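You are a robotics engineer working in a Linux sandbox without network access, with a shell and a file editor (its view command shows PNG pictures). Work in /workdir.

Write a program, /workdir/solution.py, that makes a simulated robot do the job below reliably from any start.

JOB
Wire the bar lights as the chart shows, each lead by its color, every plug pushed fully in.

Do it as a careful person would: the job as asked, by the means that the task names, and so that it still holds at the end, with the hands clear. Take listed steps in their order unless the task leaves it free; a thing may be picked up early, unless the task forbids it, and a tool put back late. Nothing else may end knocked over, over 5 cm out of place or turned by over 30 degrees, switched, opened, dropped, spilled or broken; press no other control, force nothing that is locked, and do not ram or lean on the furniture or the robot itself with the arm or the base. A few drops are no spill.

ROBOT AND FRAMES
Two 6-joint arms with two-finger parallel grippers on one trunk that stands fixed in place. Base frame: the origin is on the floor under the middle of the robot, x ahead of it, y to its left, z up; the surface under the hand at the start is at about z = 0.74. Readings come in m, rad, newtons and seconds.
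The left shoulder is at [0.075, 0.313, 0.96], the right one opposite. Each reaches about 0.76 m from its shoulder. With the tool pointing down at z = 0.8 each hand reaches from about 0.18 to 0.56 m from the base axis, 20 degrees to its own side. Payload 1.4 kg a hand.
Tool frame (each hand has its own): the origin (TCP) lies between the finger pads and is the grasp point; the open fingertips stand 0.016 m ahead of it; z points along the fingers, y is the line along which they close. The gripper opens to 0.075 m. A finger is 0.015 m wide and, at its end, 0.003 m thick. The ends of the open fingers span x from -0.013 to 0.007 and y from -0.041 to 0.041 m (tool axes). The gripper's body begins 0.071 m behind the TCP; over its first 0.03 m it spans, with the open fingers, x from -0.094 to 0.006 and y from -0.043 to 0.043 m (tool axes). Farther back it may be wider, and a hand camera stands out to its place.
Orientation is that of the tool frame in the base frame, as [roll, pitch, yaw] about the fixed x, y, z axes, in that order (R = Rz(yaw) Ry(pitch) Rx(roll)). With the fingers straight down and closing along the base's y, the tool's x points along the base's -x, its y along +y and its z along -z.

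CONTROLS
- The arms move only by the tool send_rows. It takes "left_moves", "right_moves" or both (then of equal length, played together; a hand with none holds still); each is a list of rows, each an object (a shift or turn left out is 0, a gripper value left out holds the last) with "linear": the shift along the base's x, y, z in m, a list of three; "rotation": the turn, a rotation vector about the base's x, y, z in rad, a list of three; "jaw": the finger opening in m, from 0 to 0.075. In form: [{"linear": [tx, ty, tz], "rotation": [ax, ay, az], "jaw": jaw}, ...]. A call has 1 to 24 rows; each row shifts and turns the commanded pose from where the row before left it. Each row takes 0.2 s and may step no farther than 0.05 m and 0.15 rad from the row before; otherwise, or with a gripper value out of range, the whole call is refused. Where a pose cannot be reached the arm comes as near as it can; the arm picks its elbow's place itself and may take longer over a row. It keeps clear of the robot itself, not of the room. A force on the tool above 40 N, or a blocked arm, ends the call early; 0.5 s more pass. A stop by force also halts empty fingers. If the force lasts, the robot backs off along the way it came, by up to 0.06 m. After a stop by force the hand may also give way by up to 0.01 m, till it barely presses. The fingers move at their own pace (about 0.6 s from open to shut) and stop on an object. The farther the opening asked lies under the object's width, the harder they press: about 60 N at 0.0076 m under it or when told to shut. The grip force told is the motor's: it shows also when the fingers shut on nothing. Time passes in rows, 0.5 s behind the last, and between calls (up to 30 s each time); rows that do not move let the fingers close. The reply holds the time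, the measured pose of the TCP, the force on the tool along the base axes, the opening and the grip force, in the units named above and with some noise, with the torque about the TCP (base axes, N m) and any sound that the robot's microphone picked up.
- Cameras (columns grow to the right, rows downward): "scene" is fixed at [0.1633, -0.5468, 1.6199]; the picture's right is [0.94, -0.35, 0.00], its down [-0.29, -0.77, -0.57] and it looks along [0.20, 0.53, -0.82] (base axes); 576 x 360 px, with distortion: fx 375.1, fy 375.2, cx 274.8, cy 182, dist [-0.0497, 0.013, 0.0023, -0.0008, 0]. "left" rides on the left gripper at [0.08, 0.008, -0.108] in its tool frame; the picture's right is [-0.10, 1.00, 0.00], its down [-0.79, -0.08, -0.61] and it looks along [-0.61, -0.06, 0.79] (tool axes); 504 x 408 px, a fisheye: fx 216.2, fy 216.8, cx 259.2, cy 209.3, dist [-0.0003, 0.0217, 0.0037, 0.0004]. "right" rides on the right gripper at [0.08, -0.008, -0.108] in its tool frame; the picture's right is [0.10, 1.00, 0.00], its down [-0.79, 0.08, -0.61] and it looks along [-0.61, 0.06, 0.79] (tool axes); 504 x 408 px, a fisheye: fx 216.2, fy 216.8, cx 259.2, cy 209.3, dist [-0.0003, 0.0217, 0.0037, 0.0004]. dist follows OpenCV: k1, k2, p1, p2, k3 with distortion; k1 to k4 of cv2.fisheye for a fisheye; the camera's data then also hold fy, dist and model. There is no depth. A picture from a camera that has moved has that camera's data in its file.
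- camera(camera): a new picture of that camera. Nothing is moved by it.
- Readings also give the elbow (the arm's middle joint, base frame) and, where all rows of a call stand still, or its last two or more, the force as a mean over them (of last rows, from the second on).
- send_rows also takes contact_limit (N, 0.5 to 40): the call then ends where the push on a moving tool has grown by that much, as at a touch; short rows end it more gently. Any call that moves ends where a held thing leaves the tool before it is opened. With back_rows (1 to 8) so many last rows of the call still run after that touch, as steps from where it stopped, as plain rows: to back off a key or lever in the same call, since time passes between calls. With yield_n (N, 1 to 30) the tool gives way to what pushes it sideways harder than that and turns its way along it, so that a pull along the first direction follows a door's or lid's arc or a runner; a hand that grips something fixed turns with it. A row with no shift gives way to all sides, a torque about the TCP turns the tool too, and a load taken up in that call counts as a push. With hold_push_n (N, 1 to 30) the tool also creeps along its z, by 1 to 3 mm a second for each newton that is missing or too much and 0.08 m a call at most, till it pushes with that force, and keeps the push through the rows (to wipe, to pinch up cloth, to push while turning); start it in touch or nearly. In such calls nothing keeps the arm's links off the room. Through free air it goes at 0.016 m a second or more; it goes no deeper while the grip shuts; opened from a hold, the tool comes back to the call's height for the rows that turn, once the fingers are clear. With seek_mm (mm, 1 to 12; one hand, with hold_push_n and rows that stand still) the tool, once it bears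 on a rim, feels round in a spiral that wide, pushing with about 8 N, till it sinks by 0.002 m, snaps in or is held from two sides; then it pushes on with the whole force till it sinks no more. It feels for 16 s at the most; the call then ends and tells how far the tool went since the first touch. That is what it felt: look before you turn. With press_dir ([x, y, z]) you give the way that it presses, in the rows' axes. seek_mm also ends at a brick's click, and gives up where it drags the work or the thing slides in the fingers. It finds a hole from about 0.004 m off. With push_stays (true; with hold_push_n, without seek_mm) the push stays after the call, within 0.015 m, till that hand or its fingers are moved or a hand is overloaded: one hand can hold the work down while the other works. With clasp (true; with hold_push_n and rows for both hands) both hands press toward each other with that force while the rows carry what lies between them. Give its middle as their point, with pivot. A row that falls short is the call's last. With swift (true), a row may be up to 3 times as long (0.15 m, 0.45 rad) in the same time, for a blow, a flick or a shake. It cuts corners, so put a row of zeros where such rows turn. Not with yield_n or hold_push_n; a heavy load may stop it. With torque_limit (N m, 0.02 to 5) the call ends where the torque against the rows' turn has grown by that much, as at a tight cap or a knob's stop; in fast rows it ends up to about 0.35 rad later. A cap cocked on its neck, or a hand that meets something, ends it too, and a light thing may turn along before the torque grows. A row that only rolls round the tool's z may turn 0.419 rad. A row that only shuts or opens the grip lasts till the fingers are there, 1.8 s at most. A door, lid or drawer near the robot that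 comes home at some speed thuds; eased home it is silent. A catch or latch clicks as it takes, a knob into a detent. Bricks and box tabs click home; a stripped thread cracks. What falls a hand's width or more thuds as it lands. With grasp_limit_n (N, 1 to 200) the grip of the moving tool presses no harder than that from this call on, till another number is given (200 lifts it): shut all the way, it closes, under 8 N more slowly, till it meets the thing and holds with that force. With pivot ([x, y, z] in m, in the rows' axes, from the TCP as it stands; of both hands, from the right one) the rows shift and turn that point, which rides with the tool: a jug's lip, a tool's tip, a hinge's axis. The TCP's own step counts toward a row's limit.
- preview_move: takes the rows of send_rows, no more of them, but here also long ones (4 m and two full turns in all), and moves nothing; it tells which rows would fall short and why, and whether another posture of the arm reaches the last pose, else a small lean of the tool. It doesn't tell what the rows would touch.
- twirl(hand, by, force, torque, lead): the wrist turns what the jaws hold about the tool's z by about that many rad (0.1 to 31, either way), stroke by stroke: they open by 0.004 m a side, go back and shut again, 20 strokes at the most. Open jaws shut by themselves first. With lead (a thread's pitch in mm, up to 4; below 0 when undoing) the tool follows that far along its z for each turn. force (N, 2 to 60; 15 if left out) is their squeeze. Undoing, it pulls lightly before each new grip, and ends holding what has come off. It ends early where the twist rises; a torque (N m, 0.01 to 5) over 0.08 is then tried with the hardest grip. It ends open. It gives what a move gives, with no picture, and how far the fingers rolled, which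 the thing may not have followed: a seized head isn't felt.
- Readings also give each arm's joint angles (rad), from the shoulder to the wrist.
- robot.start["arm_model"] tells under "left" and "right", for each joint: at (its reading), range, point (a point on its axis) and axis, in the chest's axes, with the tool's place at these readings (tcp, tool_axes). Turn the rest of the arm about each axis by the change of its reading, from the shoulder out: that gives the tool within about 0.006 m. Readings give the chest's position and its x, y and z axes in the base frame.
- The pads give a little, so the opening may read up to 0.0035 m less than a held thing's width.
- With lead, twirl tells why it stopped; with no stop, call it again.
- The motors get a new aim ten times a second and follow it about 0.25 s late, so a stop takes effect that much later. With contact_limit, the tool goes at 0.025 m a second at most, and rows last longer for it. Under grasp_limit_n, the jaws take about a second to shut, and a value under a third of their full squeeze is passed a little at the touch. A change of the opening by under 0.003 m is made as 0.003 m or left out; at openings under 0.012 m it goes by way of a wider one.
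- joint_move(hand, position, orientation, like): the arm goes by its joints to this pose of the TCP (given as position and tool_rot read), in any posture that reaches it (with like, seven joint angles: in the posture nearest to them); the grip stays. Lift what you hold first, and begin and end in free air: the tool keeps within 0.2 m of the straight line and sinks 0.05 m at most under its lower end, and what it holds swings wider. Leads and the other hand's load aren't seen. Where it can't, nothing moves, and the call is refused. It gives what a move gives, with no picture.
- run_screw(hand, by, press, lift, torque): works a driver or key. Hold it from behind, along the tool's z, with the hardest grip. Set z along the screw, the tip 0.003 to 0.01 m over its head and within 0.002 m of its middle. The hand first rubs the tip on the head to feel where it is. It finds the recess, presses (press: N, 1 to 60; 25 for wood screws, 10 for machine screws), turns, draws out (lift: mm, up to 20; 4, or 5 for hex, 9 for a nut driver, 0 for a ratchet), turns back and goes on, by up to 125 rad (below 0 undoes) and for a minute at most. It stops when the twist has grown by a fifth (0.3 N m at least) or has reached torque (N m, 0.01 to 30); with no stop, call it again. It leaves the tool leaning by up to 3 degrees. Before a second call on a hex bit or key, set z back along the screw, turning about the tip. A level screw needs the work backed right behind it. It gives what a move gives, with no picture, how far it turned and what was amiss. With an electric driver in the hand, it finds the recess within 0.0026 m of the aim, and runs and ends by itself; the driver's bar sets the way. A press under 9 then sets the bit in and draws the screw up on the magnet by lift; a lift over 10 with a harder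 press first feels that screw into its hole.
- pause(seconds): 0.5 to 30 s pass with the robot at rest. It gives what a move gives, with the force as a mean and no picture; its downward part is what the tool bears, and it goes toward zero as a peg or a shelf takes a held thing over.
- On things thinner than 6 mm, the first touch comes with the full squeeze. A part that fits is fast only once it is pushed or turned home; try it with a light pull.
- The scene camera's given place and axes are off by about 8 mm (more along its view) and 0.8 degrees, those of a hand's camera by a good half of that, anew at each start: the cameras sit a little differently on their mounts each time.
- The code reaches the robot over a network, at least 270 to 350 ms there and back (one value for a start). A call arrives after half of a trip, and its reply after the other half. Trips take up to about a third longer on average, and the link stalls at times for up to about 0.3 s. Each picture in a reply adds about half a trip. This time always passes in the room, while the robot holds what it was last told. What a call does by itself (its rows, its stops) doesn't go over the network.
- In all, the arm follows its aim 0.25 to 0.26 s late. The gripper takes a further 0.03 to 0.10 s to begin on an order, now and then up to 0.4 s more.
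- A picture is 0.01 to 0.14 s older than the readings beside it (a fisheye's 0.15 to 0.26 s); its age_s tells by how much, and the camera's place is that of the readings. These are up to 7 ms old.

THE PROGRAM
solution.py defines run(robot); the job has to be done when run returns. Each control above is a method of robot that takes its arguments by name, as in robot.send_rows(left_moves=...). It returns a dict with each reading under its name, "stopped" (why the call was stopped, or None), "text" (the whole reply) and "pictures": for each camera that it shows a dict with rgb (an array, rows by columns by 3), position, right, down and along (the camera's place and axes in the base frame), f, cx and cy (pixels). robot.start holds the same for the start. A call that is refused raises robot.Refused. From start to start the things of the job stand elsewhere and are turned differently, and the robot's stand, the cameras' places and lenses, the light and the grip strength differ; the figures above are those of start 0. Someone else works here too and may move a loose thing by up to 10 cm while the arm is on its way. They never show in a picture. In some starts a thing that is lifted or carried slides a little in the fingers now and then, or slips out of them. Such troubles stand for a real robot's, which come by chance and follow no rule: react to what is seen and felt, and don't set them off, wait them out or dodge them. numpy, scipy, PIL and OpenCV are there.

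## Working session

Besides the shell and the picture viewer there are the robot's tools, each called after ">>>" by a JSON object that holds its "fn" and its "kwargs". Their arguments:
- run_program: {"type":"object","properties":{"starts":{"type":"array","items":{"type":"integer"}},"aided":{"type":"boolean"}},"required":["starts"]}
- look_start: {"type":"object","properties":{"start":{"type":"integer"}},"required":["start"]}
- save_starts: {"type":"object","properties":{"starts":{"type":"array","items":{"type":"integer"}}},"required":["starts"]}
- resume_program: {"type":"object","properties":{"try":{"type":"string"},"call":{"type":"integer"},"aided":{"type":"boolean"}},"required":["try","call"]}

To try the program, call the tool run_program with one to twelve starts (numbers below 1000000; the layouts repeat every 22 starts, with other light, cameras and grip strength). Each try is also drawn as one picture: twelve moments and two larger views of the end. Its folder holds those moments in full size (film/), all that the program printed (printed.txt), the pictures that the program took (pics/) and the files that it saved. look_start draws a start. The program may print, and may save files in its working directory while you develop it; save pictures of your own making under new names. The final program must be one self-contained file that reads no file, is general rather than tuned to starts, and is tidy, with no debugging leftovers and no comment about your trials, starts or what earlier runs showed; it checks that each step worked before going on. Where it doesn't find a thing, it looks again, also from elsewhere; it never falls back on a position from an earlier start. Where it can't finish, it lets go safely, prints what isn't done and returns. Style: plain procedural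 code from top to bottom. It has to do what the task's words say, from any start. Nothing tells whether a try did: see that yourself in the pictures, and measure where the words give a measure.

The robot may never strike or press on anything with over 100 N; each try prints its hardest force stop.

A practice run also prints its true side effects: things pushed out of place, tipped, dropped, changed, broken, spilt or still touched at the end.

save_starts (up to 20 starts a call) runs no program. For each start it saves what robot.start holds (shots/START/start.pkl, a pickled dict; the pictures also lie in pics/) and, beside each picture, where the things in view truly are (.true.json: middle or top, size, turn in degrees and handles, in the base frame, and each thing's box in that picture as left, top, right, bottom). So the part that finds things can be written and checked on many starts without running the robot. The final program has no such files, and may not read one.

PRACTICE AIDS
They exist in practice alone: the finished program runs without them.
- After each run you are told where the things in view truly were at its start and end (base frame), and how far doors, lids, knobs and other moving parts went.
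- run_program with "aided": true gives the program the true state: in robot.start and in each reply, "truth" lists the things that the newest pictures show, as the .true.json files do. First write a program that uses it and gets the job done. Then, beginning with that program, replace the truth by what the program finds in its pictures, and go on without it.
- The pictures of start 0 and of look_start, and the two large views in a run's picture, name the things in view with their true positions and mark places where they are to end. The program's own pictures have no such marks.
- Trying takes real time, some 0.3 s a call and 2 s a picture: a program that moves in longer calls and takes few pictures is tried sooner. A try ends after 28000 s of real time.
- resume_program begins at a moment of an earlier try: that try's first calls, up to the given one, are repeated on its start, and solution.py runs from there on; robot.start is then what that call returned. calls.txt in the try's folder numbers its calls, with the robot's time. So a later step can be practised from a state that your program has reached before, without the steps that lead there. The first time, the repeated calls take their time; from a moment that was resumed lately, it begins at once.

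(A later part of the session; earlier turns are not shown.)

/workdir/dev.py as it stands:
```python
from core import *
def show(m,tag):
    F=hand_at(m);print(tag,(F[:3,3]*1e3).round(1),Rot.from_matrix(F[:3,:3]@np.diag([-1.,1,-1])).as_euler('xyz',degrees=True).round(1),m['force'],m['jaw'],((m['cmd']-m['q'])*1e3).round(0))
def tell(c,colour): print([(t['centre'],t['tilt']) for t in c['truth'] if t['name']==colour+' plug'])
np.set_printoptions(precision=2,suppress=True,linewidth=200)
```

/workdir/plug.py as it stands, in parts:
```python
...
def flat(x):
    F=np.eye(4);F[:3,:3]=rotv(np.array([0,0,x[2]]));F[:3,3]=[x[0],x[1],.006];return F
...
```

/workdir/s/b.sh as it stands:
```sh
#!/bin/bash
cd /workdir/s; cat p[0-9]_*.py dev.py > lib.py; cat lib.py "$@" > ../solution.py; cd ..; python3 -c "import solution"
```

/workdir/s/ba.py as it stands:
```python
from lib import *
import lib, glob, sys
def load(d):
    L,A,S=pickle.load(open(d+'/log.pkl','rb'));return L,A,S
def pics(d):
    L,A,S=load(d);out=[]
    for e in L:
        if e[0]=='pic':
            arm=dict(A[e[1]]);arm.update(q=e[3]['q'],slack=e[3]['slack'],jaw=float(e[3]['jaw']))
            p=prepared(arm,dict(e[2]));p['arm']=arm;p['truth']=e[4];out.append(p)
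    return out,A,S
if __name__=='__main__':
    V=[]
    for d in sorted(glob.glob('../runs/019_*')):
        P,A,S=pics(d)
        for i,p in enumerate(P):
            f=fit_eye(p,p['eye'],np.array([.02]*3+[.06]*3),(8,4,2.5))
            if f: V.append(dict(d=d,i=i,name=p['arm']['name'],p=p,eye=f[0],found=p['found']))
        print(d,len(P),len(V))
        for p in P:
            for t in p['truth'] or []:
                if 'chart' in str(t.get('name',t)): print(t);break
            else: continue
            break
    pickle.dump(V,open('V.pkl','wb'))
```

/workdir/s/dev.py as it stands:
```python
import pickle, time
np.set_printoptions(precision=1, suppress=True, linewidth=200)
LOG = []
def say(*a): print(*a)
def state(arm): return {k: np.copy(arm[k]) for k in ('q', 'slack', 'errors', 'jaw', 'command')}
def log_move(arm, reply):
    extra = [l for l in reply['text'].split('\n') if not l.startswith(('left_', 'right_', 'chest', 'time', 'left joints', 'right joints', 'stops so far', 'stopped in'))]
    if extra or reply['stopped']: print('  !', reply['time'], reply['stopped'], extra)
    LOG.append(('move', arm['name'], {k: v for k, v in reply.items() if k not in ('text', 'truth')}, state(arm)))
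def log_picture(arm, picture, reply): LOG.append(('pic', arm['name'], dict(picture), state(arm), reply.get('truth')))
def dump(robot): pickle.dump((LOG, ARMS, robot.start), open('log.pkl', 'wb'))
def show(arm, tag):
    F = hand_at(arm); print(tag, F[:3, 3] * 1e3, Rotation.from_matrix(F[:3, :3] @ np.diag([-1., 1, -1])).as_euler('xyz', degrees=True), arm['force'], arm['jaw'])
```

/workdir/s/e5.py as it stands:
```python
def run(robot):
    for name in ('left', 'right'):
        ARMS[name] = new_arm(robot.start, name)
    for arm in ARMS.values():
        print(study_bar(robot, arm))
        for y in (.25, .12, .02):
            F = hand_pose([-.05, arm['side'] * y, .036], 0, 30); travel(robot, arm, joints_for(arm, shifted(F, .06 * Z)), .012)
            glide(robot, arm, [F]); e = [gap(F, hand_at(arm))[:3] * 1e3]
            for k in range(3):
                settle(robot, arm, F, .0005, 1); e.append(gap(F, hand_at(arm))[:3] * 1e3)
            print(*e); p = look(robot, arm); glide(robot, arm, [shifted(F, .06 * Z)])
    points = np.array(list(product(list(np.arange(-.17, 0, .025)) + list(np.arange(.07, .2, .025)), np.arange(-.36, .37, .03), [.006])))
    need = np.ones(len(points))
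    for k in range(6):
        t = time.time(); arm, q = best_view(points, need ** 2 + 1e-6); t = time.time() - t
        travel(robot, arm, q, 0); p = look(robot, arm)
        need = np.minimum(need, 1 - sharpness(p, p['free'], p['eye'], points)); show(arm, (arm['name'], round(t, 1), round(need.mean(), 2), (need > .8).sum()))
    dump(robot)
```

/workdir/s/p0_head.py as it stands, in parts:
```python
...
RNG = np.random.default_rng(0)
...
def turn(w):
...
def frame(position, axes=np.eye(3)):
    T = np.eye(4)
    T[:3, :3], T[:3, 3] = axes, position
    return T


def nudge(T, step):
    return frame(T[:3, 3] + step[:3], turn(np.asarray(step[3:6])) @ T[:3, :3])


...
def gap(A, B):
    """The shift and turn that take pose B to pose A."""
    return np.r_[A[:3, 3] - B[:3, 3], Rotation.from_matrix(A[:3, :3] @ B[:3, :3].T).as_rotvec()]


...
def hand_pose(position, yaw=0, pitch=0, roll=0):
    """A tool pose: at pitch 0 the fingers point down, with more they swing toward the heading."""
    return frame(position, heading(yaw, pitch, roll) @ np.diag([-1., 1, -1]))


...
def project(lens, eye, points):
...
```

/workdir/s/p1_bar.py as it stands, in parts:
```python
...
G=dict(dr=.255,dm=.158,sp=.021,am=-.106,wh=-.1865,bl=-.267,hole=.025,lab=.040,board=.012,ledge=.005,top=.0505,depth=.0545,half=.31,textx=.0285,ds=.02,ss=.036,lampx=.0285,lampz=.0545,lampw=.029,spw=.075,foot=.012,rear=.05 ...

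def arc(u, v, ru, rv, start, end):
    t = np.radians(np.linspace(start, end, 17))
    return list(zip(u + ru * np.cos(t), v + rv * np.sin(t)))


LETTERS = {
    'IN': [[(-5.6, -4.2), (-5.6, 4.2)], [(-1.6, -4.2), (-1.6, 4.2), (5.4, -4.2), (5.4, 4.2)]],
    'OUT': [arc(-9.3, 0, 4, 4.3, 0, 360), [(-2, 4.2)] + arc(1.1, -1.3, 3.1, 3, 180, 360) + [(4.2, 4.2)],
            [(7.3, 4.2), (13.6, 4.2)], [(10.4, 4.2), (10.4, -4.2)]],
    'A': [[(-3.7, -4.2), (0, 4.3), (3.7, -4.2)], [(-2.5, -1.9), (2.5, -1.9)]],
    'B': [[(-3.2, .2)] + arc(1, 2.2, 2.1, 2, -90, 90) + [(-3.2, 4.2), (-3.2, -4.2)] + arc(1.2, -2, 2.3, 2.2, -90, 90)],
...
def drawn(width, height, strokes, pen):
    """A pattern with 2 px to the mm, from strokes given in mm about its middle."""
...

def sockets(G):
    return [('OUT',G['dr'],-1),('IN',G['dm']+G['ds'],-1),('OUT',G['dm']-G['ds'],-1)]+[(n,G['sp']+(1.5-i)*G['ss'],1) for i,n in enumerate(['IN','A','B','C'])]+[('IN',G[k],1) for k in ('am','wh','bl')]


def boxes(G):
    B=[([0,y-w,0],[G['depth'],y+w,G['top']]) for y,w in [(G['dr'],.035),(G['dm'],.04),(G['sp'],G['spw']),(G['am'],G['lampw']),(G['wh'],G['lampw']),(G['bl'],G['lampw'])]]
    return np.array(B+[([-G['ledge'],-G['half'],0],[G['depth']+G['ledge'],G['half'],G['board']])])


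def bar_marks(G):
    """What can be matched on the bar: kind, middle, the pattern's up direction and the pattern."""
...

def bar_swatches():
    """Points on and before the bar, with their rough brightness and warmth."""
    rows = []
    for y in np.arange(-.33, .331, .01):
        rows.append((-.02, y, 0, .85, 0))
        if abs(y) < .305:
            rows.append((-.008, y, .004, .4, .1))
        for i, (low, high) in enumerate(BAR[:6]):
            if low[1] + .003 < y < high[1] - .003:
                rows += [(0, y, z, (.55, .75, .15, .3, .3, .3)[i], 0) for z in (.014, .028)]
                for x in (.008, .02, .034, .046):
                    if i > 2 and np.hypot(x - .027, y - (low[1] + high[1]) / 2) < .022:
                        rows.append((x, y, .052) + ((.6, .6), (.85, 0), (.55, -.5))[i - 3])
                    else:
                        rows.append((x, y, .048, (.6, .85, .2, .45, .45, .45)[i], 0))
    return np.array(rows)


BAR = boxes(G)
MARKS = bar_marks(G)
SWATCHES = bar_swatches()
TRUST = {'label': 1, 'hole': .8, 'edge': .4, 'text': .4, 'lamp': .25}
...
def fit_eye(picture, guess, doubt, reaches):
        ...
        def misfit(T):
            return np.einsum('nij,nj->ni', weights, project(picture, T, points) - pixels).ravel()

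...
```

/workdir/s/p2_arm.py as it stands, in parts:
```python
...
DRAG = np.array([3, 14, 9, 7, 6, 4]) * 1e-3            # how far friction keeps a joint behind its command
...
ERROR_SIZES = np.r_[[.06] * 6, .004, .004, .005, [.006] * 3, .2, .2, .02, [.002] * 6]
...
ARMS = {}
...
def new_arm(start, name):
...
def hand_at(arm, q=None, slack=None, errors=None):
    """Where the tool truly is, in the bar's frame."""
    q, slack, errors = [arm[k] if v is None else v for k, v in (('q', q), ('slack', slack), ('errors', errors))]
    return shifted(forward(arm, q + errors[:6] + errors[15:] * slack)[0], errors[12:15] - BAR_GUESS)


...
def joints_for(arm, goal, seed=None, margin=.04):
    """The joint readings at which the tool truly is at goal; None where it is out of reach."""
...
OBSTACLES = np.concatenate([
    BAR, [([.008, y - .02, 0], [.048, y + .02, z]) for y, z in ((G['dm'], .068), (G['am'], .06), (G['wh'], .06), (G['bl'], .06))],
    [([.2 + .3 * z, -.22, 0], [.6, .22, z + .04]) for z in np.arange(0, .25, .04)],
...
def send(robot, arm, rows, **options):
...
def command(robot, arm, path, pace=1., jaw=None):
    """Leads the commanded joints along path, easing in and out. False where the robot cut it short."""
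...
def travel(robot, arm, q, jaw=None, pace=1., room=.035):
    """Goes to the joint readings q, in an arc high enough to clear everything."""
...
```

```bash
cd /workdir/s; cat > ba2.py <<'E'
from ba import *
V=pickle.load(open('V.pkl','rb'))
keys=sorted({(v['d'],v['name']) for v in V});ds=sorted({v['d'] for v in V})
nM=len(MARKS);M0=np.array([m[1] for m in MARKS])
# params: per arm 21, per view 6, marks 3, sag 6
nA=len(keys);oV=nA*21;oM=oV+6*len(V);oS=oM+3*nM;N=oS+12
x=np.zeros(N)
arms={}
for v in V: arms[(v['d'],v['name'])]=v['p']['arm']
for k,key in enumerate(keys): x[k*21:k*21+21]=arms[key]['errors']
def grav(arm,q):
    # rough gravity torques: masses at elbow, wrist, hand
    R,t,axes,points=np.eye(3),np.zeros(3),[],[]
    for axis,point,angle in zip(arm['axes'],arm['points'],q-arm['at']):
        axes.append(R@axis);points.append(R@point+t);R=R@turn(axis*angle);t=points[-1]-R@point
    T=frame(t,R)@arm['home']
    ms=[(1,(points[1]+points[2])/2,1.2),(2,(points[2]+points[3])/2,.9),(3,points[4],.4),(5,T[:3,3]-.1*T[:3,2]-.01*T[:3,0],.8)]
    return np.array([sum(np.cross(c-points[j],-9.8*m*Z)@axes[j] for l,c,m in ms if l>=j) for j in range(6)])
for v in V:
    a=v['p']['arm'];v['g']=grav(a,a['q']);v['k']=keys.index((v['d'],v['name']))
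print(np.std([v['g'] for v in V],0),np.mean([v['g'] for v in V],0))
def eye_of(v,e,s,dv):
    a=v['p']['arm']
    return nudge(hand_at(a,a['q']+s[:6]*v['g'],a['slack'],e)@nudge(a['mount'],e[6:12]),dv)
sM=np.zeros((nM,3))
for i,m in enumerate(MARKS):
    sM[i]={'hole':[.0003,.0003,.0001],'label':[.001,.001,.002],'edge':[.004,1e-5,.004],'text':[.004,.003,.004],'lamp':[.004,.002,.005]}[m[0]]
def solve(x,sag=.01,sv=(.0004,.002),its=6):
    sig=np.r_[np.tile(ERROR_SIZES,nA),np.tile([sv[0]]*3+[sv[1]]*3,len(V)),sM.ravel(),[sag]*12]
    for it in range(its):
        H=np.diag(sig**-2.);g=x/sig**2;R=[]
        for vi,v in enumerate(V):
            ia=np.arange(21)+21*v['k'];iv=oV+6*vi+np.arange(6);isg=oS+np.arange(6)
            idx=np.r_[ia,isg,iv];z=x[idx];f=lambda z:eye_of(v,z[:21],z[21:27],z[27:])
            E=f(z);D=np.stack([gap(f(z+e),E)/1e-6 for e in np.eye(33)*1e-6],1);v['E']=E
            kinds,pts,px,W,mi=map(np.array,zip(*v['found']))
            P=M0[mi]+x[oM:oS].reshape(-1,3)[mi]
            mis=lambda T,P:np.einsum('nij,nj->ni',W,project(v['p'],T,P)-px)
            r=mis(E,P);Je=np.stack([(mis(nudge(E,e),P)-r)/1e-6 for e in np.eye(6)*1e-6],2)@D
            Jp=np.stack([(mis(E,P+e)-r)/1e-6 for e in np.eye(3)*1e-6],2)
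            J=np.zeros((len(mi),2,33+3*len(mi)));J[:,:,:33]=Je
            for j in range(len(mi)):J[j,:,33+3*j:36+3*j]=Jp[j]
            idx=np.r_[idx,(oM+3*mi[:,None]+np.arange(3)).ravel()];J=J.reshape(-1,len(idx))
            w=np.repeat(1/(1+(np.linalg.norm(r,axis=1)/.4)**2),2)/.15**2
            H[np.ix_(idx,idx)]+=J.T@(w[:,None]*J);g[idx]+=J.T@(w*r.ravel());R+=list(zip(kinds,np.linalg.norm(r,axis=1)))
        # tips and shared bar
        for k,key in enumerate(keys):
            a=arms[key];idx=21*k+6+np.arange(6)
            f=lambda e:np.concatenate([(project(a['lens'],nudge(a['mount'],e),pt)-uv)/[.4,1] for pt,uv in a['tips']])
            r=f(x[idx]);J=np.stack([(f(x[idx]+e)-r)/1e-6 for e in np.eye(6)*1e-6],1)
            H[np.ix_(idx,idx)]+=J.T@J;g[idx]+=J.T@r
        x=x-np.linalg.solve(H,g)
        print(it,{k:round(float(np.median([r for kk,r in R if kk==k])),3) for k in TRUST})
    return x
np.set_printoptions(precision=2)
if __name__=='__main__':
    x=solve(x)
    print('view resid',x[oV:oM].reshape(-1,6).std(0)*[1e3,1e3,1e3,57,57,57])
    print('sag',x[oS:oS+6]*1e3)
    cnt=np.bincount(np.concatenate([[f[4] for f in v['found']] for v in V]),minlength=nM)
    for i,m in enumerate(MARKS): print(i,m[0],M0[i]*1e3,x[oM+3*i:oM+3*i+3]*1e3,cnt[i])
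    for k,key in enumerate(keys): print(key[0][-7:],key[1],np.round(x[21*k:21*k+21]*1e3,1))
    pickle.dump(x,open('x.pkl','wb'))
E
python3 ba2.py
```

```text
[0.  1.2 0.3 0.2 0.1 0. ] [0.  7.5 4.  0.4 0.  0. ]
0 {'label': 0.583, 'hole': 0.505, 'edge': 0.227, 'text': 0.363, 'lamp': 0.157}
1 {'label': 0.097, 'hole': 0.1, 'edge': 0.064, 'text': 0.083, 'lamp': 0.057}
2 {'label': 0.077, 'hole': 0.083, 'edge': 0.061, 'text': 0.082, 'lamp': 0.057}
3 {'label': 0.075, 'hole': 0.082, 'edge': 0.061, 'text': 0.084, 'lamp': 0.055}
4 {'label': 0.075, 'hole': 0.081, 'edge': 0.061, 'text': 0.084, 'lamp': 0.055}
5 {'label': 0.075, 'hole': 0.081, 'edge': 0.061, 'text': 0.085, 'lamp': 0.055}
view resid [0.18 0.23 0.21 0.06 0.05 0.06]
sag [ 0.    0.73 -0.61  7.32 11.2   3.12]
0 label [  0. 255.  40.] [ 0.61 -0.05 -0.3 ] 82
1 hole [  0. 255.  25.] [-0.13 -0.21 -0.12] 95
2 label [  0. 178.  40.] [ 0.61 -0.19 -0.34] 126
3 hole [  0. 178.  25.] [-0.14 -0.4  -0.04] 132
4 label [  0. 138.  40.] [ 0.62 -0.31 -0.28] 134
5 hole [  0. 138.  25.] [-0.08 -0.47 -0.08] 140
6 label [ 0. 75. 40.] [ 0.62  0.56 -0.01] 127
7 hole [ 0. 75. 25.] [0.02 0.26 0.02] 67
8 label [ 0. 39. 40.] [0.66 0.46 0.17] 124
9 hole [ 0. 39. 25.] [-0.04  0.2   0.1 ] 64
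10 label [ 0.  3. 40.] [ 0.62  0.37 -0.01] 124
11 hole [ 0.  3. 25.] [-0.05  0.06  0.07] 60
12 label [  0. -33.  40.] [ 0.66 -0.03 -0.02] 124
13 hole [  0. -33.  25.] [-0.08 -0.03  0.12] 79
14 label [   0. -106.   40.] [ 0.66 -0.14 -0.05] 139
15 hole [   0. -106.   25.] [-0.12 -0.13 -0.03] 129
16 label [   0.  -186.5   40. ] [ 0.67  0.13 -0.08] 116
17 hole [   0.  -186.5   25. ] [-0.12  0.16 -0.02] 116
18 label [   0. -267.   40.] [ 0.64  0.46 -0.06] 80
19 hole [   0. -267.   25.] [-0.16  0.49  0.01] 73
20 edge [  -5. -290.    6.] [ 1.94 -0.   -3.03] 84
21 edge [  -5. -261.    6.] [ 1.71 -0.   -1.49] 20
22 edge [  -5. -232.    6.] [ 1.49  0.   -1.54] 26
23 edge [  -5. -203.    6.] [ 1.64  0.   -1.47] 28
24 edge [  -5. -174.    6.] [ 1.59  0.   -1.02] 15
25 edge [  -5. -145.    6.] [ 1.74  0.   -1.91] 30
26 edge [  -5. -116.    6.] [ 1.3 -0.   0.5] 16
27 edge [ -5. -87.   6.] [ 2.26  0.   -2.99] 21
28 edge [ -5. -58.   6.] [ 2.35  0.   -3.11] 30
29 edge [ -5. -29.   6.] [ 2.57  0.   -2.96] 13
30 edge [-5.  0.  6.] [ 1.62 -0.   -1.11] 10
31 edge [-5. 29.  6.] [ 1.2  -0.   -0.02] 15
32 edge [-5. 58.  6.] [0.9 0.  1.1] 20
33 edge [-5. 87.  6.] [ 1.53 -0.   -1.41] 39
34 edge [ -5. 116.   6.] [ 0.56 -0.    0.37] 62
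35 edge [ -5. 145.   6.] [ 0.36 -0.    1.61] 85
36 edge [ -5. 174.   6.] [ 0.6 -0.   1.4] 83
37 edge [ -5. 203.   6.] [ 0.54 -0.   -0.16] 57
38 edge [ -5. 232.   6.] [ 0.42 -0.    1.72] 49
39 edge [ -5. 261.   6.] [0.51 0.   1.15] 59
40 edge [ -5. 290.   6.] [ 1.71 -0.   -2.83] 83
41 edge [  0. -33.  12.] [ 2.01  0.   -2.05] 141
42 edge [ 0.  3. 12.] [ 2.06 -0.   -2.11] 127
43 edge [ 0. 39. 12.] [ 1.96 -0.   -2.  ] 143
44 edge [ 0. 75. 12.] [ 1.89 -0.   -1.93] 154
45 edge [   0. -106.   12.] [ 1.88  0.   -2.12] 139
46 edge [   0.  -186.5   12. ] [ 1.89  0.   -2.13] 130
47 edge [   0. -267.   12.] [ 2.07  0.   -2.35] 106
48 edge [ 54.5 -33.   50.5] [ 2.73  0.   -3.3 ] 87
49 edge [54.5  3.  50.5] [ 2.99  0.   -3.35] 69
50 edge [54.5 39.  50.5] [ 2.66  0.   -3.32] 101
51 edge [54.5 75.  50.5] [ 2.75 -0.   -3.4 ] 120
52 text [28.5 21.  50.5] [ 1.72 -0.09 -1.52] 82
53 lamp [  28.5 -106.    54.5] [ 1.4  -0.41 -0.68] 97
54 lamp [  28.5 -267.    54.5] [ 1.09  0.19 -0.72] 77
_start1 left [  3.9   7.8   6.9 -45.   17.1   1.8  -0.3   0.3  -2.1   0.1  -0.8   1.7  29.1  18.9   8.1  -2.7   0.1  -0.1  -1.   -1.4  -1.2]
_start1 right [-10.1  14.1  -0.5  14.  -24.2 -75.9   1.1   2.1   1.   -4.    3.4  -2.1  42.   20.3   6.2  -2.9  -0.7  -0.4  -1.   -1.2  -0.2]
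start15 left [  1.6   7.8   6.8  21.2  11.4 -94.9   0.5   0.2  -4.9  -1.3   1.4   2.7  -4.4  15.1   6.6  -2.9  -0.4   0.   -0.7  -1.   -0.1]
start15 right [  5.3  17.6 -11.7 -68.1   2.3  55.6   4.6  -3.6  -3.1   4.   -4.3   2.1 -30.7  12.8   9.6  -2.5  -0.   -0.2   0.1  -1.4  -0.4]
_start2 left [  0.8   2.9   2.7  41.   19.9   5.2  -4.   -2.7  -3.    4.8  -1.4  -3.   -2.6 -33.1   2.7  -2.9  -0.6   0.2  -0.2  -1.4  -1. ]
_start2 right [  4.6   1.8   3.7 -66.4  17.3  -9.5  -2.9   4.1   4.    3.8  -1.3  -4.2 -27.4 -29.9   7.6  -2.6  -0.4   0.2   0.   -1.2  -1.5]
_start4 left [ -5.7   5.9  -1.2 -58.8 -25.3  21.4   7.6  -1.  -13.1  -1.   -1.3  -1.1  23.3  23.4   6.7  -2.7  -0.5  -0.3  -1.   -1.   -1.1]
_start4 right [ -6.8  12.9  -8.   -2.7 -23.6 -14.6  -2.    2.8  11.5  -1.2  -0.4  -5.6  35.6  17.4   4.5  -2.5  -0.3   0.   -0.7  -0.9  -0.4]
_start5 left [  5.5  12.7  -4.1  23.3  27.8 -64.   -5.   -2.7   0.1   7.   -2.5  -0.8  43.2  14.9   4.7  -2.6  -0.7  -0.6  -0.5  -0.6  -0.9]
_start5 right [ 4.8  5.  -1.7 24.3  9.  35.6 -7.   5.7  5.4 -2.4  1.6 -4.7 42.9 17.2  2.6 -2.4 -0.5  0.7 -0.1 -0.7 -0.8]
_start9 left [ -3.    8.8   7.2  70.4  -1.    0.5   9.3  -0.5  -7.7   2.8  -0.3  -2.   56.3 -30.6   3.9  -3.1  -0.7  -0.3  -0.2  -1.2  -1.3]
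_start9 right [  8.4  10.9  -7.3  31.   22.1 -24.5  -1.   -0.4   4.1  -6.4   4.2   0.3  43.4 -29.8   2.9  -2.7  -0.5   0.1  -0.9  -0.6  -0.8]
```

```bash
cd /workdir/s; cat > t1.py <<'E'
from ba2 import *
x=pickle.load(open('x.pkl','rb'))
ims=[]
vs=[(vi,v) for vi,v in enumerate(V) if v['d'].endswith('start1')]
print([(v['i'],v['name']) for vi,v in vs])
def draw(p,E,lines,s=3,crop=None):
    im=cv2.resize(p['rgb'][...,::-1],None,fx=s,fy=s,interpolation=cv2.INTER_CUBIC)
    for a,b,c in lines:
        for t in np.linspace(0,1,int(np.linalg.norm(np.subtract(a,b))/.008)+2):
            uv=(project(p,E,np.array(a)*(1-t)+np.array(b)*t)+.5)*s-.5
            cv2.circle(im,tuple(np.int32(uv.round())),1,c,-1)
    return im
lines=[([-.003,-.31,0],[-.003,.31,0],(0,0,255)),([-.003,-.31,.01],[-.003,.31,.01],(0,255,0)),([.002,-.31,.01],[.002,.31,.01],(255,0,0)),([.002,-.31,.047],[.002,.31,.047],(255,0,255))]
for k in (4,13):
    vi,v=vs[k];E=eye_of(v,x[21*v['k']:][:21],x[oS:],x[oV+6*vi:][:6]);print(E[:3,3])
    ims.append(draw(v['p'],E,lines)[150:750])
cv2.imwrite('../v/a.png',np.vstack(ims))
E
python3 t1.py
```

```text
[0.  1.2 0.3 0.2 0.1 0. ] [0.  7.5 4.  0.4 0.  0. ]
[(0, 'left'), (1, 'left'), (2, 'left'), (3, 'left'), (4, 'left'), (5, 'left'), (6, 'left'), (7, 'left'), (8, 'left'), (9, 'left'), (10, 'left'), (11, 'left'), (12, 'left'), (13, 'left'), (14, 'left'), (15, 'right'), (16, 'right'), (17, 'right'), (18, 'right'), (19, 'right'), (20, 'right'), (21, 'right'), (22, 'right'), (23, 'right'), (24, 'right'), (26, 'right'), (27, 'right'), (28, 'right'), (29, 'right'), (30, 'right'), (31, 'right')]
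[-0.16  0.09  0.14]
[-0.17  0.13  0.09]
```

View /workdir/v/a.png

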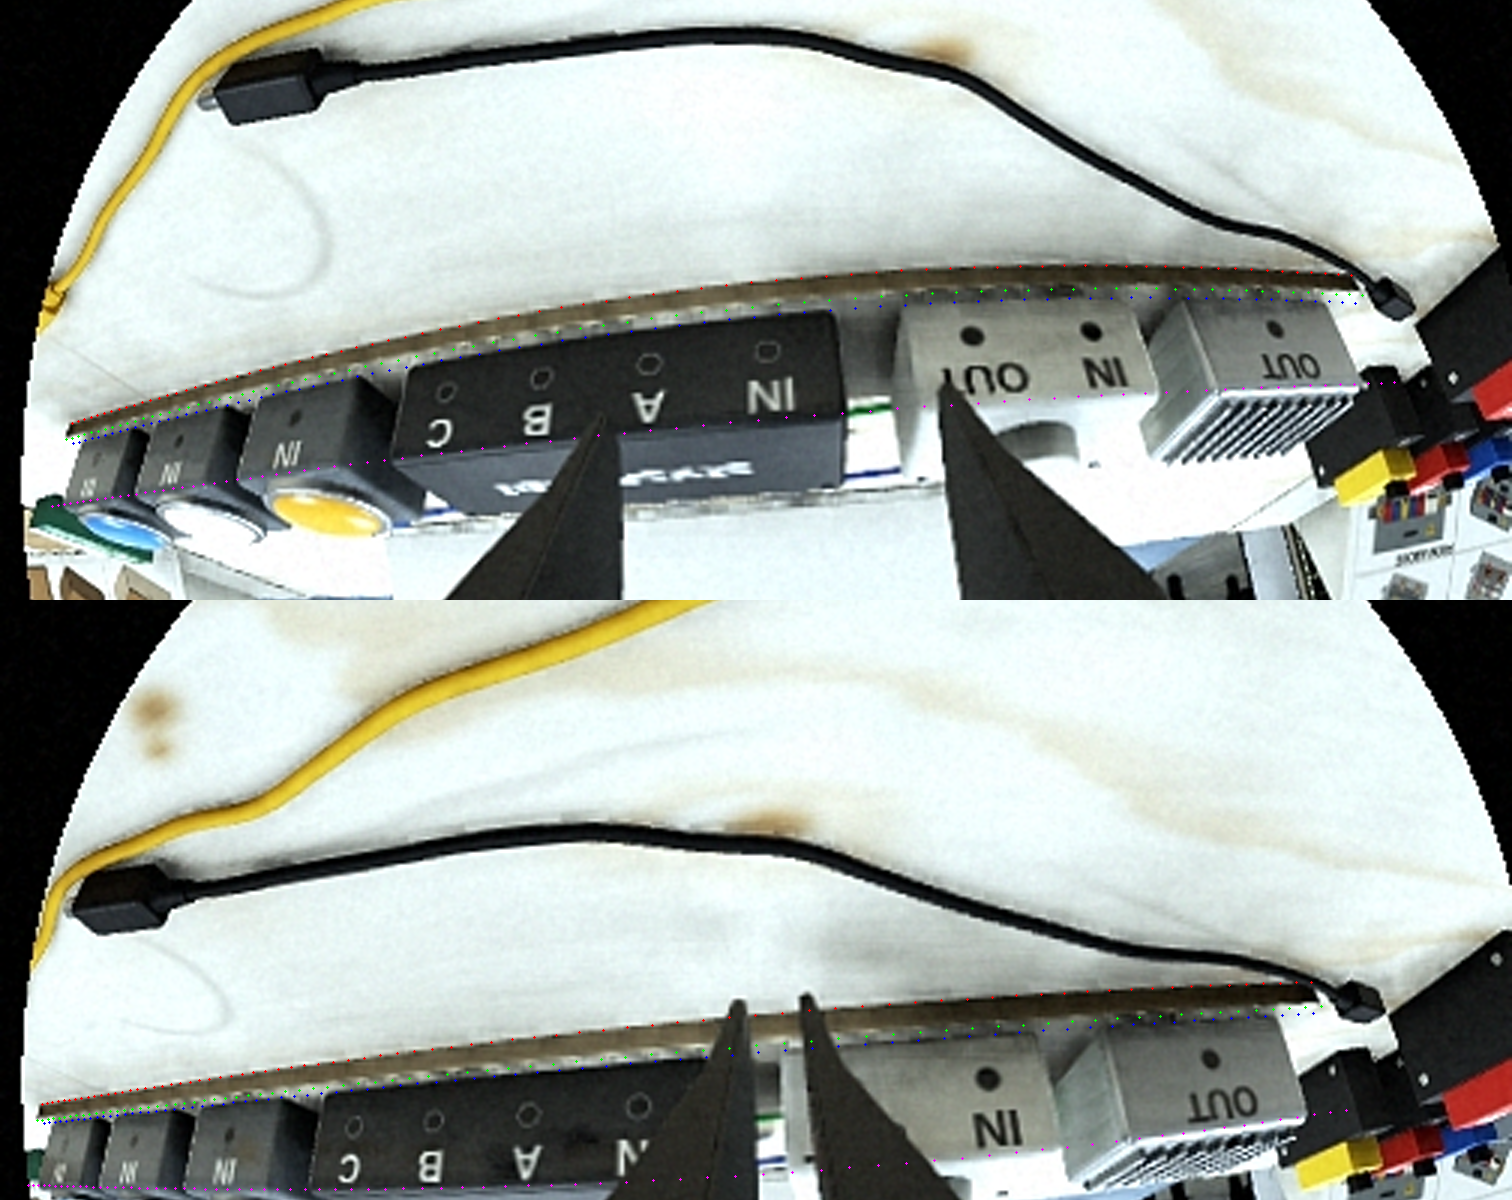

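```bash
cd /workdir/s; python3 - <<'E'
s=open('p1_bar.py').read()
a=s.index("G=dict(");b=s.index("def arc(")
s=s[:a]+'''# The sockets from left to right: unit, label, y.
SOCKETS = {'driver OUT': .2549, 'dimmer IN': .1777, 'dimmer OUT': .1376, 'splitter IN': .0754, 'splitter A': .0393,
           'splitter B': .0032, 'splitter C': -.033, 'amber IN': -.1061, 'white IN': -.1864, 'blue IN': -.2665}
HOLE_HEIGHT = .025
# The units' middles and half widths, then the units and their board as boxes.
UNITS = [(.255, .035), (.1577, .04), (.0212, .075), (-.1061, .029), (-.1864, .029), (-.2665, .029)]
BAR = np.array([([.001, y - w, 0], [.057, y + w, .048]) for y, w in UNITS] + [([-.004, -.31, 0], [.062, .31, .009])])


'''+s[b:]
a=s.index("def sockets(G)");b=s.index("def bar_swatches")
s=s[:a]+'''def bar_marks():
    """What can be matched on the bar: kind, middle, the pattern's up direction and the pattern."""
    marks = []
    dot = [[(0, 0), (0, 0)]]
    ring = drawn(14, 14, [arc(0, 0, 3.6, 3.6, 0, 360)], 1.3) - .3 * drawn(14, 14, dot, 5.5)
    step = drawn(16, 10, [[(-20, -10), (20, -10)]], 20)
    for name, y in SOCKETS.items():
        unit, label = name.split()
        pale = unit in ('driver', 'dimmer')
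        letters = drawn({'IN': 22, 'OUT': 34}.get(label, 18), 15, LETTERS[label], 2)
        marks.append(('label', [.0007, y, .0397 if pale else .04], Z, -letters if pale else letters))
        marks.append(('hole', [0, y, HOLE_HEIGHT], Z, ring if unit == 'splitter' else -drawn(14, 14, dot, 6)))
        if not pale:
            marks.append(('edge', [.002, y, .0099], Z, step[2:-2]))
        if unit == 'splitter':
            marks.append(('edge', [.0573, y, .0472], X, -step))
    marks += [('edge', [-.004, y, 0], Z, step[1:-1]) for y in np.arange(-.29, .3, .029)]
    marks.append(('text', [.0302, .021, .049], X, drawn(104, 24, [[(-40, 0), (40, 0)]], 9)))
    marks += [('lamp', [.0298, UNITS[i][0], .0538], X, sign * drawn(58, 58, dot, 46)) for i, sign in ((3, 1), (5, -1))]
    return [(kind, np.array(middle), up, pattern) for kind, middle, up, pattern in marks]


'''+s[b:]
s=s.replace("BAR = boxes(G)\nMARKS = bar_marks(G)","MARKS = bar_marks()")
open('p1_bar.py','w').write(s)
s=open('p2_arm.py').read()
s=s.replace("for y, z in ((G['dm'], .068), (G['am'], .06), (G['wh'], .06), (G['bl'], .06))]","for (y, _), z in zip(UNITS, (.05, .068, .05, .06, .06, .06))]")
open('p2_arm.py','w').write(s)
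E
./b.sh e5.py; python3 ba.py >/dev/null; python3 ba2.py | cut -c1-170
```

```text
[0.  1.2 0.3 0.2 0.1 0. ] [0.  7.5 4.  0.4 0.  0. ]
0 {'label': 0.692, 'hole': 0.528, 'edge': 0.178, 'text': 0.176, 'lamp': 0.185}
1 {'label': 0.095, 'hole': 0.097, 'edge': 0.028, 'text': 0.077, 'lamp': 0.055}
2 {'label': 0.074, 'hole': 0.082, 'edge': 0.029, 'text': 0.082, 'lamp': 0.054}
3 {'label': 0.074, 'hole': 0.081, 'edge': 0.03, 'text': 0.083, 'lamp': 0.053}
4 {'label': 0.074, 'hole': 0.081, 'edge': 0.03, 'text': 0.089, 'lamp': 0.053}
5 {'label': 0.074, 'hole': 0.081, 'edge': 0.03, 'text': 0.089, 'lamp': 0.053}
view resid [0.18 0.23 0.22 0.06 0.05 0.06]
sag [ 0.    0.69 -0.42  7.21 12.18  3.21]
0 label [  0.7 254.9  39.7] [-0.03 -0.01  0.01] 82
1 hole [  0.  254.9  25. ] [-0.06 -0.16 -0.13] 98
2 label [  0.7 177.7  39.7] [-0.02  0.09 -0.04] 125
3 hole [  0.  177.7  25. ] [-0.07 -0.13 -0.04] 132
4 label [  0.7 137.6  39.7] [0.01 0.1  0.01] 137
5 hole [  0.  137.6  25. ] [-0.01 -0.08 -0.09] 142
6 label [ 0.7 75.4 40. ] [-0.01  0.18 -0.03] 136
7 hole [ 0.  75.4 25. ] [ 0.09 -0.1   0.03] 68
8 edge [ 2.  75.4  9.9] [0. 0. 0.] 0
9 edge [57.3 75.4 47.2] [-0.05 -0.   -0.09] 128
10 label [ 0.7 39.3 40. ] [0.02 0.19 0.15] 130
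11 hole [ 0.  39.3 25. ] [ 0.04 -0.06  0.09] 67
12 edge [ 2.  39.3  9.9] [0. 0. 0.] 0
13 edge [57.3 39.3 47.2] [-0.17  0.   -0.01] 109
14 label [ 0.7  3.2 40. ] [ 0.02  0.23 -0.02] 126
15 hole [ 0.   3.2 25. ] [ 0.05 -0.08  0.07] 59
16 edge [2.  3.2 9.9] [0. 0. 0.] 0
17 edge [57.3  3.2 47.2] [ 0.22 -0.   -0.05] 74
18 label [  0.7 -33.   40. ] [ 0.05  0.05 -0.03] 124
19 hole [  0. -33.  25.] [0.01 0.04 0.12] 79
20 edge [  2.  -33.    9.9] [0. 0. 0.] 0
21 edge [ 57.3 -33.   47.2] [-0.08  0.    0.  ] 96
22 label [   0.7 -106.1   40. ] [ 0.05  0.07 -0.05] 139
23 hole [   0.  -106.1   25. ] [-0.03  0.08 -0.03] 133
24 edge [   2.  -106.1    9.9] [0. 0. 0.] 0
25 label [   0.7 -186.4   40. ] [ 0.04  0.18 -0.07] 116
26 hole [   0.  -186.4   25. ] [-0.02  0.19 -0.03] 120
27 edge [   2.  -186.4    9.9] [0. 0. 0.] 0
28 label [   0.7 -266.5   40. ] [ 0.03  0.15 -0.07] 80
29 hole [   0.  -266.5   25. ] [-0.07  0.19  0.01] 74
30 edge [   2.  -266.5    9.9] [0. 0. 0.] 0
31 edge [  -4. -290.    0.] [0.47 0.   0.41] 117
32 edge [  -4. -261.    0.] [0.43 0.   0.48] 115
33 edge [  -4. -232.    0.] [0.5  0.   0.31] 120
34 edge [  -4. -203.    0.] [0.52 0.   0.29] 128
35 edge [  -4. -174.    0.] [ 0.46 -0.    0.33] 139
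36 edge [  -4. -145.    0.] [ 0.45 -0.    0.27] 150
37 edge [  -4. -116.    0.] [0.41 0.   0.31] 131
38 edge [ -4. -87.   0.] [ 0.4  -0.    0.32] 126
39 edge [ -4. -58.   0.] [0.53 0.   0.25] 131
40 edge [ -4. -29.   0.] [0.5  0.   0.25] 138
41 edge [-4.  0.  0.] [0.42 0.   0.28] 133
42 edge [-4. 29.  0.] [ 0.36 -0.    0.36] 150
43 edge [-4. 58.  0.] [ 0.36 -0.    0.32] 155
44 edge [-4. 87.  0.] [ 0.33 -0.    0.36] 164
45 edge [ -4. 116.   0.] [ 0.33 -0.    0.39] 153
46 edge [ -4. 145.   0.] [ 0.26 -0.    0.48] 146
47 edge [ -4. 174.   0.] [ 0.4  -0.    0.36] 142
48 edge [ -4. 203.   0.] [ 0.27 -0.    0.29] 139
49 edge [ -4. 232.   0.] [ 0.55 -0.    0.25] 129
50 edge [ -4. 261.   0.] [0.49 0.   0.3 ] 127
51 edge [ -4. 290.   0.] [ 0.33 -0.    0.63] 121
52 text [30.2 21.  49. ] [ 0.11 -0.09 -0.06] 85
53 lamp [  29.8 -106.1   53.8] [ 0.09 -0.21  0.17] 96
54 lamp [  29.8 -266.5   53.8] [-0.08 -0.13 -0.05] 80
_start1 left [  4.2   8.2   6.2 -45.   17.2   2.3  -0.3   0.3  -2.1   0.1  -1.3   1.8  29.2  19.1   8.1  -2.8   0.1  -0.1  -1.   -1.5  -1.1]
_start1 right [ -9.5  14.   -0.8  14.  -24.2 -75.7   1.1   2.1   1.1  -4.    3.   -2.   42.3  20.3   6.1  -2.9  -0.7  -0.4  -0.9  -1.2  -0.1]
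start15 left [  1.8   7.5   6.5  20.6  11.7 -94.3   0.5   0.2  -4.8  -1.6   1.3   3.3  -4.4  15.2   6.4  -2.9  -0.5   0.   -0.8  -1.1  -0.2]
start15 right [  5.5  17.7 -11.9 -68.3   2.4  55.6   4.6  -3.6  -3.1   3.9  -4.4   2.2 -30.5  12.9   9.5  -2.6  -0.   -0.3   0.2  -1.4  -0.5]
_start2 left [  1.    3.3   2.6  40.5  19.9   5.1  -4.   -2.7  -3.    4.7  -1.3  -3.2  -2.4 -33.1   2.8  -2.8  -0.5   0.1  -0.2  -1.4  -0.9]
_start2 right [  4.7   3.4   2.4 -66.1  17.2  -9.3  -2.9   4.    4.    3.3  -1.6  -4.1 -27.1 -29.8   8.1  -2.6  -0.3   0.2  -0.1  -1.2  -1.4]
_start4 left [ -6.9   6.4  -1.9 -59.1 -26.1  21.1   7.6  -1.  -13.1  -1.5  -1.4  -0.3  23.2  23.1   6.7  -2.6  -0.4  -0.4  -1.1  -1.   -1.4]
_start4 right [ -6.4  12.7  -8.   -2.9 -22.8 -14.6  -2.    2.8  11.6  -1.8  -1.1  -5.2  35.8  17.5   4.4  -2.5  -0.2   0.   -0.7  -0.9  -0.3]
_start5 left [  5.7  13.9  -4.7  22.9  26.9 -63.4  -5.   -2.7   0.1   6.4  -2.4  -0.5  43.5  15.1   5.1  -2.6  -0.7  -0.6  -0.6  -0.6  -0.8]
_start5 right [ 4.8  5.2 -2.  24.   8.4 35.4 -7.   5.8  5.5 -1.9  1.6 -4.7 43.2 17.3  2.6 -2.4 -0.5  0.6 -0.1 -0.8 -0.8]
_start9 left [ -3.1  10.    6.8  69.8  -1.8   0.6   9.2  -0.5  -7.7   2.3   0.1  -1.8  56.6 -30.5   4.3  -3.1  -0.8  -0.4  -0.2  -1.2  -1.5]
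_start9 right [  8.8  11.7  -7.8  31.1  21.4 -24.4  -1.1  -0.3   4.1  -6.2   4.1   0.5  43.9 -29.9   3.1  -2.7  -0.5   0.1  -0.9  -0.6  -0.9]
```

```bash
cd /workdir/s; cat > t2.py <<'E'
from ba import *
import matplotlib;matplotlib.use('Agg');import matplotlib.pyplot as plt
fig,ax=plt.subplots(2,3,figsize=(15,9))
for n,d in enumerate(sorted(glob.glob('../runs/019_*'))):
    L,A,S=load(d)
    for name in('left','right'):
        M=[e for e in L if e[1]==name]
        print(M[30][2].keys()) if n==0 and name=='left' else 0
        mv=[e for e in M if e[0]=='move']
        q=np.array([e[3]['q'] for e in mv]);c=np.array([e[3]['command'] for e in mv])
        # command logged is the one before the move; next entry has (clipped) final command
        dq=np.diff(q,axis=0)[:-1];lag=(c[2:]-q[1:-1])
        for j in range(6): ax.flat[j].plot(np.sign(dq[:,j])*np.log10(1+abs(dq[:,j])*1e3),lag[:,j]*1e3,'.')
plt.savefig('../v/a.png',dpi=80)
E
python3 t2.py; sed -n 28,48p ../runs/019_start15/calls.txt | cut -c1-250
```

```text
28 63.8 s send_rows
29 65.1 s send_rows
30 66.3 s send_rows
31 66.7 s camera
32 69.5 s send_rows
33 72.0 s send_rows
34 74.5 s send_rows
35 75.8 s send_rows
36 77.3 s send_rows
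37 78.5 s send_rows
38 78.9 s camera
39 81.4 s send_rows
40 83.7 s send_rows
41 86.2 s send_rows
42 87.5 s send_rows
43 89.6 s send_rows
44 90.9 s send_rows
45 91.2 s camera
46 93.9 s send_rows
47 98.7 s send_rows
48 102.6 s send_rowsTraceback (most recent call last):
  File "/workdir/s/t2.py", line 2, in <module>
    import matplotlib;matplotlib.use('Agg');import matplotlib.pyplot as plt
    ^^^^^^^^^^^^^^^^^
ModuleNotFoundError: No module named 'matplotlib'
```

```bash
cd /workdir/s; cat > t2.py <<'E'
from ba import *
rows=[]
for n,d in enumerate(sorted(glob.glob('../runs/019_*'))):
    L,A,S=load(d)
    for name in('left','right'):
        arm=dict(A[name]);mv=[e for e in L if e[1]==name and e[0]=='move']
        for y in(.25,.12,.02):
            F=hand_pose([-.05,arm['side']*y,.036],0,30);g=joints_for(arm,F)
            idx=[i for i,e in enumerate(mv) if abs(e[3]['q']-g).max()<.04]
            for i in idx:
                q0,c0,q1,s0=mv[i-1][3]['q'],mv[i][3]['command'],mv[i][3]['q'],mv[i-1][3]['slack']
                last=q0+arm['errors'][15:]*s0;way=np.sign(g-last)*(abs(g-last)>.0012)
                c1=np.where(way==0,c0,g+way*(DRAG-arm['errors'][15:]))
                rows.append((d[-7:],name,y,i==idx[0],g-last,c1-c0,q1-q0,np.sign(c0-q0),way,(q1+arm['errors'][15:]*mv[i][3]['slack']-g)))
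for r in rows:
    if r[0]=='start15' and r[1]=='right' and r[2]==.12 or r[0]=='_start9' and r[1]=='right' and r[2]==.12: print(r[3],*[a*1e3 for a in r[4:7]],r[9]*1e3)
for j in range(6):
    out=[]
    for cond in(lambda r:r[3],lambda r:not r[3] and r[8][j]==r[7][j],lambda r:not r[3] and r[8][j]==-r[7][j]):
        e=np.array([r[9][j]*r[8][j] for r in rows if cond(r) and r[8][j]])*1e3
        out.append('n%d %.1f sd %.1f'%(len(e),e.mean(),e.std()))
    e=np.array([r[6][j] for r in rows if not r[3] and r[8][j]==0])*1e3
    print(j,'first/same/reverse overshoot',out,'idle',len(e),e.std().round(2))
E
python3 t2.py
```

```text
True [  -0.2  138.3   60.7 -197.7    2.2    0.1] [   0.   138.3   79.8 -212.2    2.2    0. ] [   1.7  140.4   63.5 -197.1    4.6   -0.1] [ 1.8  2.1  1.7  1.1  2.4 -0.3]
False [-1.8 -2.1 -1.7 -1.1 -2.4  0.3] [-11.6 -30.3 -20.8   0.  -13.9   0. ] [ -6.6   1.3 -14.4  -5.8  -3.2   3.7] [  0.6   3.4 -11.6  -4.7   1.3   3.5]
False [-0.6 -3.4 11.6  4.7 -1.3 -3.5] [ 0.  -3.6 30.7 13.4 -1.9 -6.8] [ 1.6 -1.4 26.3  2.5 -0.7 -0.7] [ 0.1  2.  13.6 -2.5  1.1  2.6]
False [ -0.1  -2.  -13.6   2.5  -1.1  -2.6] [  0.   -2.1 -32.8   2.7   0.   -1.8] [ -3.1   0.2 -28.1   8.1  -1.7  -4. ] [ -0.9   2.1 -13.3   5.3  -0.5  -2.2]
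True [  -4.5  142.5   70.9 -217.5   -6.2    1.2] [ -16.7  142.5   89.  -232.9  -19.1    0. ] [ -12.1  145.    72.6 -215.6   -9.6    4.3] [-1.5  2.5  1.6  3.3 -2.5  3.1]
False [ 1.5 -2.5 -1.6 -3.3  2.5 -3.1] [ 13.6 -31.7 -19.7  -3.3  15.4  -6.3] [ 6.4 -7.  -5.  -9.   0.2 -1. ] [-1.2 -3.3 -3.3 -5.7 -2.3  1.9]
False [ 1.2  3.3  3.3  5.7  2.3 -1.9] [ 0.  32.5 21.4 21.1  3.2 -1.5] [ 1.9  4.4 11.6  9.1  3.3 -4.5] [ 0.7 -0.1  8.2  2.   0.3 -3. ]
False [-0.7  0.1 -8.2 -2.  -0.3  3. ] [  0.    0.  -26.3 -17.4   0.   10.5] [  0.    0.9 -14.3  -2.5   2.7   3.7] [ 0.7  0.7 -6.   0.4  2.9  1.1]
0 first/same/reverse overshoot ['n29 1.4 sd 2.9', 'n31 -1.0 sd 2.2', 'n30 -1.3 sd 1.5'] idle 45 1.51
1 first/same/reverse overshoot ['n36 -0.1 sd 3.9', 'n28 1.3 sd 2.9', 'n38 -0.6 sd 2.6'] idle 40 1.91
2 first/same/reverse overshoot ['n36 0.3 sd 5.2', 'n25 2.9 sd 4.7', 'n67 3.7 sd 4.7'] idle 14 4.53
3 first/same/reverse overshoot ['n36 -4.3 sd 7.2', 'n43 3.1 sd 5.7', 'n49 1.8 sd 5.3'] idle 14 4.3
4 first/same/reverse overshoot ['n30 0.9 sd 2.7', 'n29 0.3 sd 3.0', 'n36 -0.5 sd 2.7'] idle 41 2.79
5 first/same/reverse overshoot ['n26 1.9 sd 3.5', 'n34 0.0 sd 2.6', 'n37 -0.7 sd 2.6'] idle 35 2.21
```

```bash
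cd /workdir/s; cat > e6.py <<'E'
def run(robot):
    out=[]
    for name in ('left', 'right'):
        ARMS[name] = new_arm(robot.start, name)
    for arm in ARMS.values():
        F = hand_pose([-.07, arm['side'] * .1, .08], 0, 30); travel(robot, arm, joints_for(arm, F), .012)
        c0=arm['command'].copy();rec=[]
        for k in range(70):
            c=arm['command'].copy()
            if k<4 or k%10>=8: send(robot,arm,[{}])
            else:
                step=(RNG.random(6)<.4)*RNG.choice([.5,1,2,3],6)*DRAG*np.sign(RNG.normal(size=6)-(c-c0)/DRAG/2)
                command(robot,arm,[c+step],.3)
            rec.append((arm['command'].copy(),arm['q'].copy(),LOG[-1][2]))
        out.append(rec)
    pickle.dump(out,open('servo.pkl','wb'))
E
./b.sh e6.py
```

```text
(no output)
```

>>> {"fn": "run_program", "kwargs": {"starts": [1,15]}}

```text
start 1: the program ran to its end; ended at 189 s after 144 calls; force stops 0; side effects: none; picture: runs/020_start1/film.png
truly, at the start (base frame, m): black lead middle [0.407, 0.138, 0.743]; black plug middle [0.469, 0.32, 0.746], turned 37.0 degrees; black plug middle [0.354, -0.046, 0.746], turned 9.0 degrees; yellow lead middle [0.348, -0.023, 0.743]; yellow plug middle [0.319, 0.166, 0.746], turned 22.0 degrees; yellow plug middle [0.383, -0.211, 0.746], turned 98.0 degrees; green lead middle [0.549, -0.008, 0.743]; green plug middle [0.55, 0.184, 0.746], turned 13.0 degrees; green plug middle [0.55, -0.199, 0.746], turned 14.0 degrees; red lead middle [0.566, -0.127, 0.743]; red plug middle [0.566, 0.064, 0.746], turned -32.0 degrees; red plug middle [0.566, -0.319, 0.746], turned -26.0 degrees; blue lead middle [0.619, -0.001, 0.743]; blue plug middle [0.62, 0.191, 0.746], turned -53.0 degrees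; blue plug middle [0.619, -0.192, 0.746], turned -18.0 degrees; main breaker middle [0.35, 0.47, 0.774], turned -90.0 degrees
truly, at the end (base frame, m): black lead middle [0.407, 0.138, 0.743]; black plug middle [0.469, 0.32, 0.746], turned 37.0 degrees; black plug middle [0.354, -0.046, 0.746], turned 9.0 degrees; yellow lead middle [0.348, -0.023, 0.743]; yellow plug middle [0.319, 0.166, 0.746], turned 22.0 degrees; yellow plug middle [0.383, -0.211, 0.746], turned 98.0 degrees; green lead middle [0.549, -0.008, 0.743]; green plug middle [0.55, 0.184, 0.746], turned 13.0 degrees; red lead middle [0.566, -0.127, 0.743]; red plug middle [0.566, 0.064, 0.746], turned -32.0 degrees; blue lead middle [0.619, -0.001, 0.743]; blue plug middle [0.62, 0.191, 0.746], turned -53.0 degrees; blue plug middle [0.619, -0.192, 0.746], turned -18.0 degrees; main breaker middle [0.35, 0.47, 0.774], turned -90.0 degrees; thumb nut middle [0.385, 0.57, 0.756], turned -90.0 degrees; blue breaker middle [0.46, 0.49, 0.774], turned -90.0 degrees

start 15: the program ran to its end; ended at 197 s after 144 calls; force stops 0; side effects: none; picture: runs/020_start15/film.png
truly, at the start (base frame, m): black lead middle [0.397, -0.053, 0.743]; black plug middle [0.389, 0.137, 0.746], turned -37.0 degrees; black plug middle [0.376, -0.241, 0.746], turned -57.0 degrees; yellow lead middle [0.429, 0.076, 0.744]; yellow plug middle [0.491, 0.256, 0.746], turned -146.0 degrees; yellow plug middle [0.356, -0.1, 0.746], turned -83.0 degrees; green lead middle [0.678, 0.059, 0.743]; green plug middle [0.704, 0.25, 0.746], turned 5.0 degrees; green plug middle [0.655, -0.131, 0.746], turned 1.0 degrees; red lead middle [0.618, -0.111, 0.743]; red plug middle [0.62, 0.081,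 0.746], turned -45.0 degrees; red plug middle [0.615, -0.302, 0.746], turned -27.0 degrees; blue lead middle [0.64, -0.006, 0.743]; blue plug middle [0.633, 0.186, 0.746], turned -50.0 degrees; blue plug middle [0.647, -0.197, 0.746], turned -15.0 degrees; main breaker middle [0.4, 0.47, 0.774], turned -90.0 degrees
truly, at the end (base frame, m): black lead middle [0.397, -0.053, 0.743]; black plug middle [0.389, 0.137, 0.746], turned -37.0 degrees; black plug middle [0.376, -0.241, 0.746], turned -57.0 degrees; yellow lead middle [0.429, 0.076, 0.744]; yellow plug middle [0.491, 0.256, 0.746], turned -146.0 degrees; yellow plug middle [0.356, -0.1, 0.746], turned -83.0 degrees; green lead middle [0.678, 0.059, 0.743]; green plug middle [0.704, 0.25, 0.746], turned 5.0 degrees; green plug middle [0.655, -0.131, 0.746], turned 1.0 degrees; red lead middle [0.618, -0.111, 0.743]; red plug middle [0.62, 0.081, 0.746], turned -45.0 degrees; red plug middle [0.615, -0.302, 0.746], turned -27.0 degrees; blue lead middle [0.64, -0.006, 0.743]; blue plug middle [0.633, 0.186, 0.746], turned -50.0 degrees; blue plug middle [0.647, -0.197, 0.746], turned -15.0 degrees; main breaker middle [0.4, 0.47, 0.774], turned -90.0 degrees
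```

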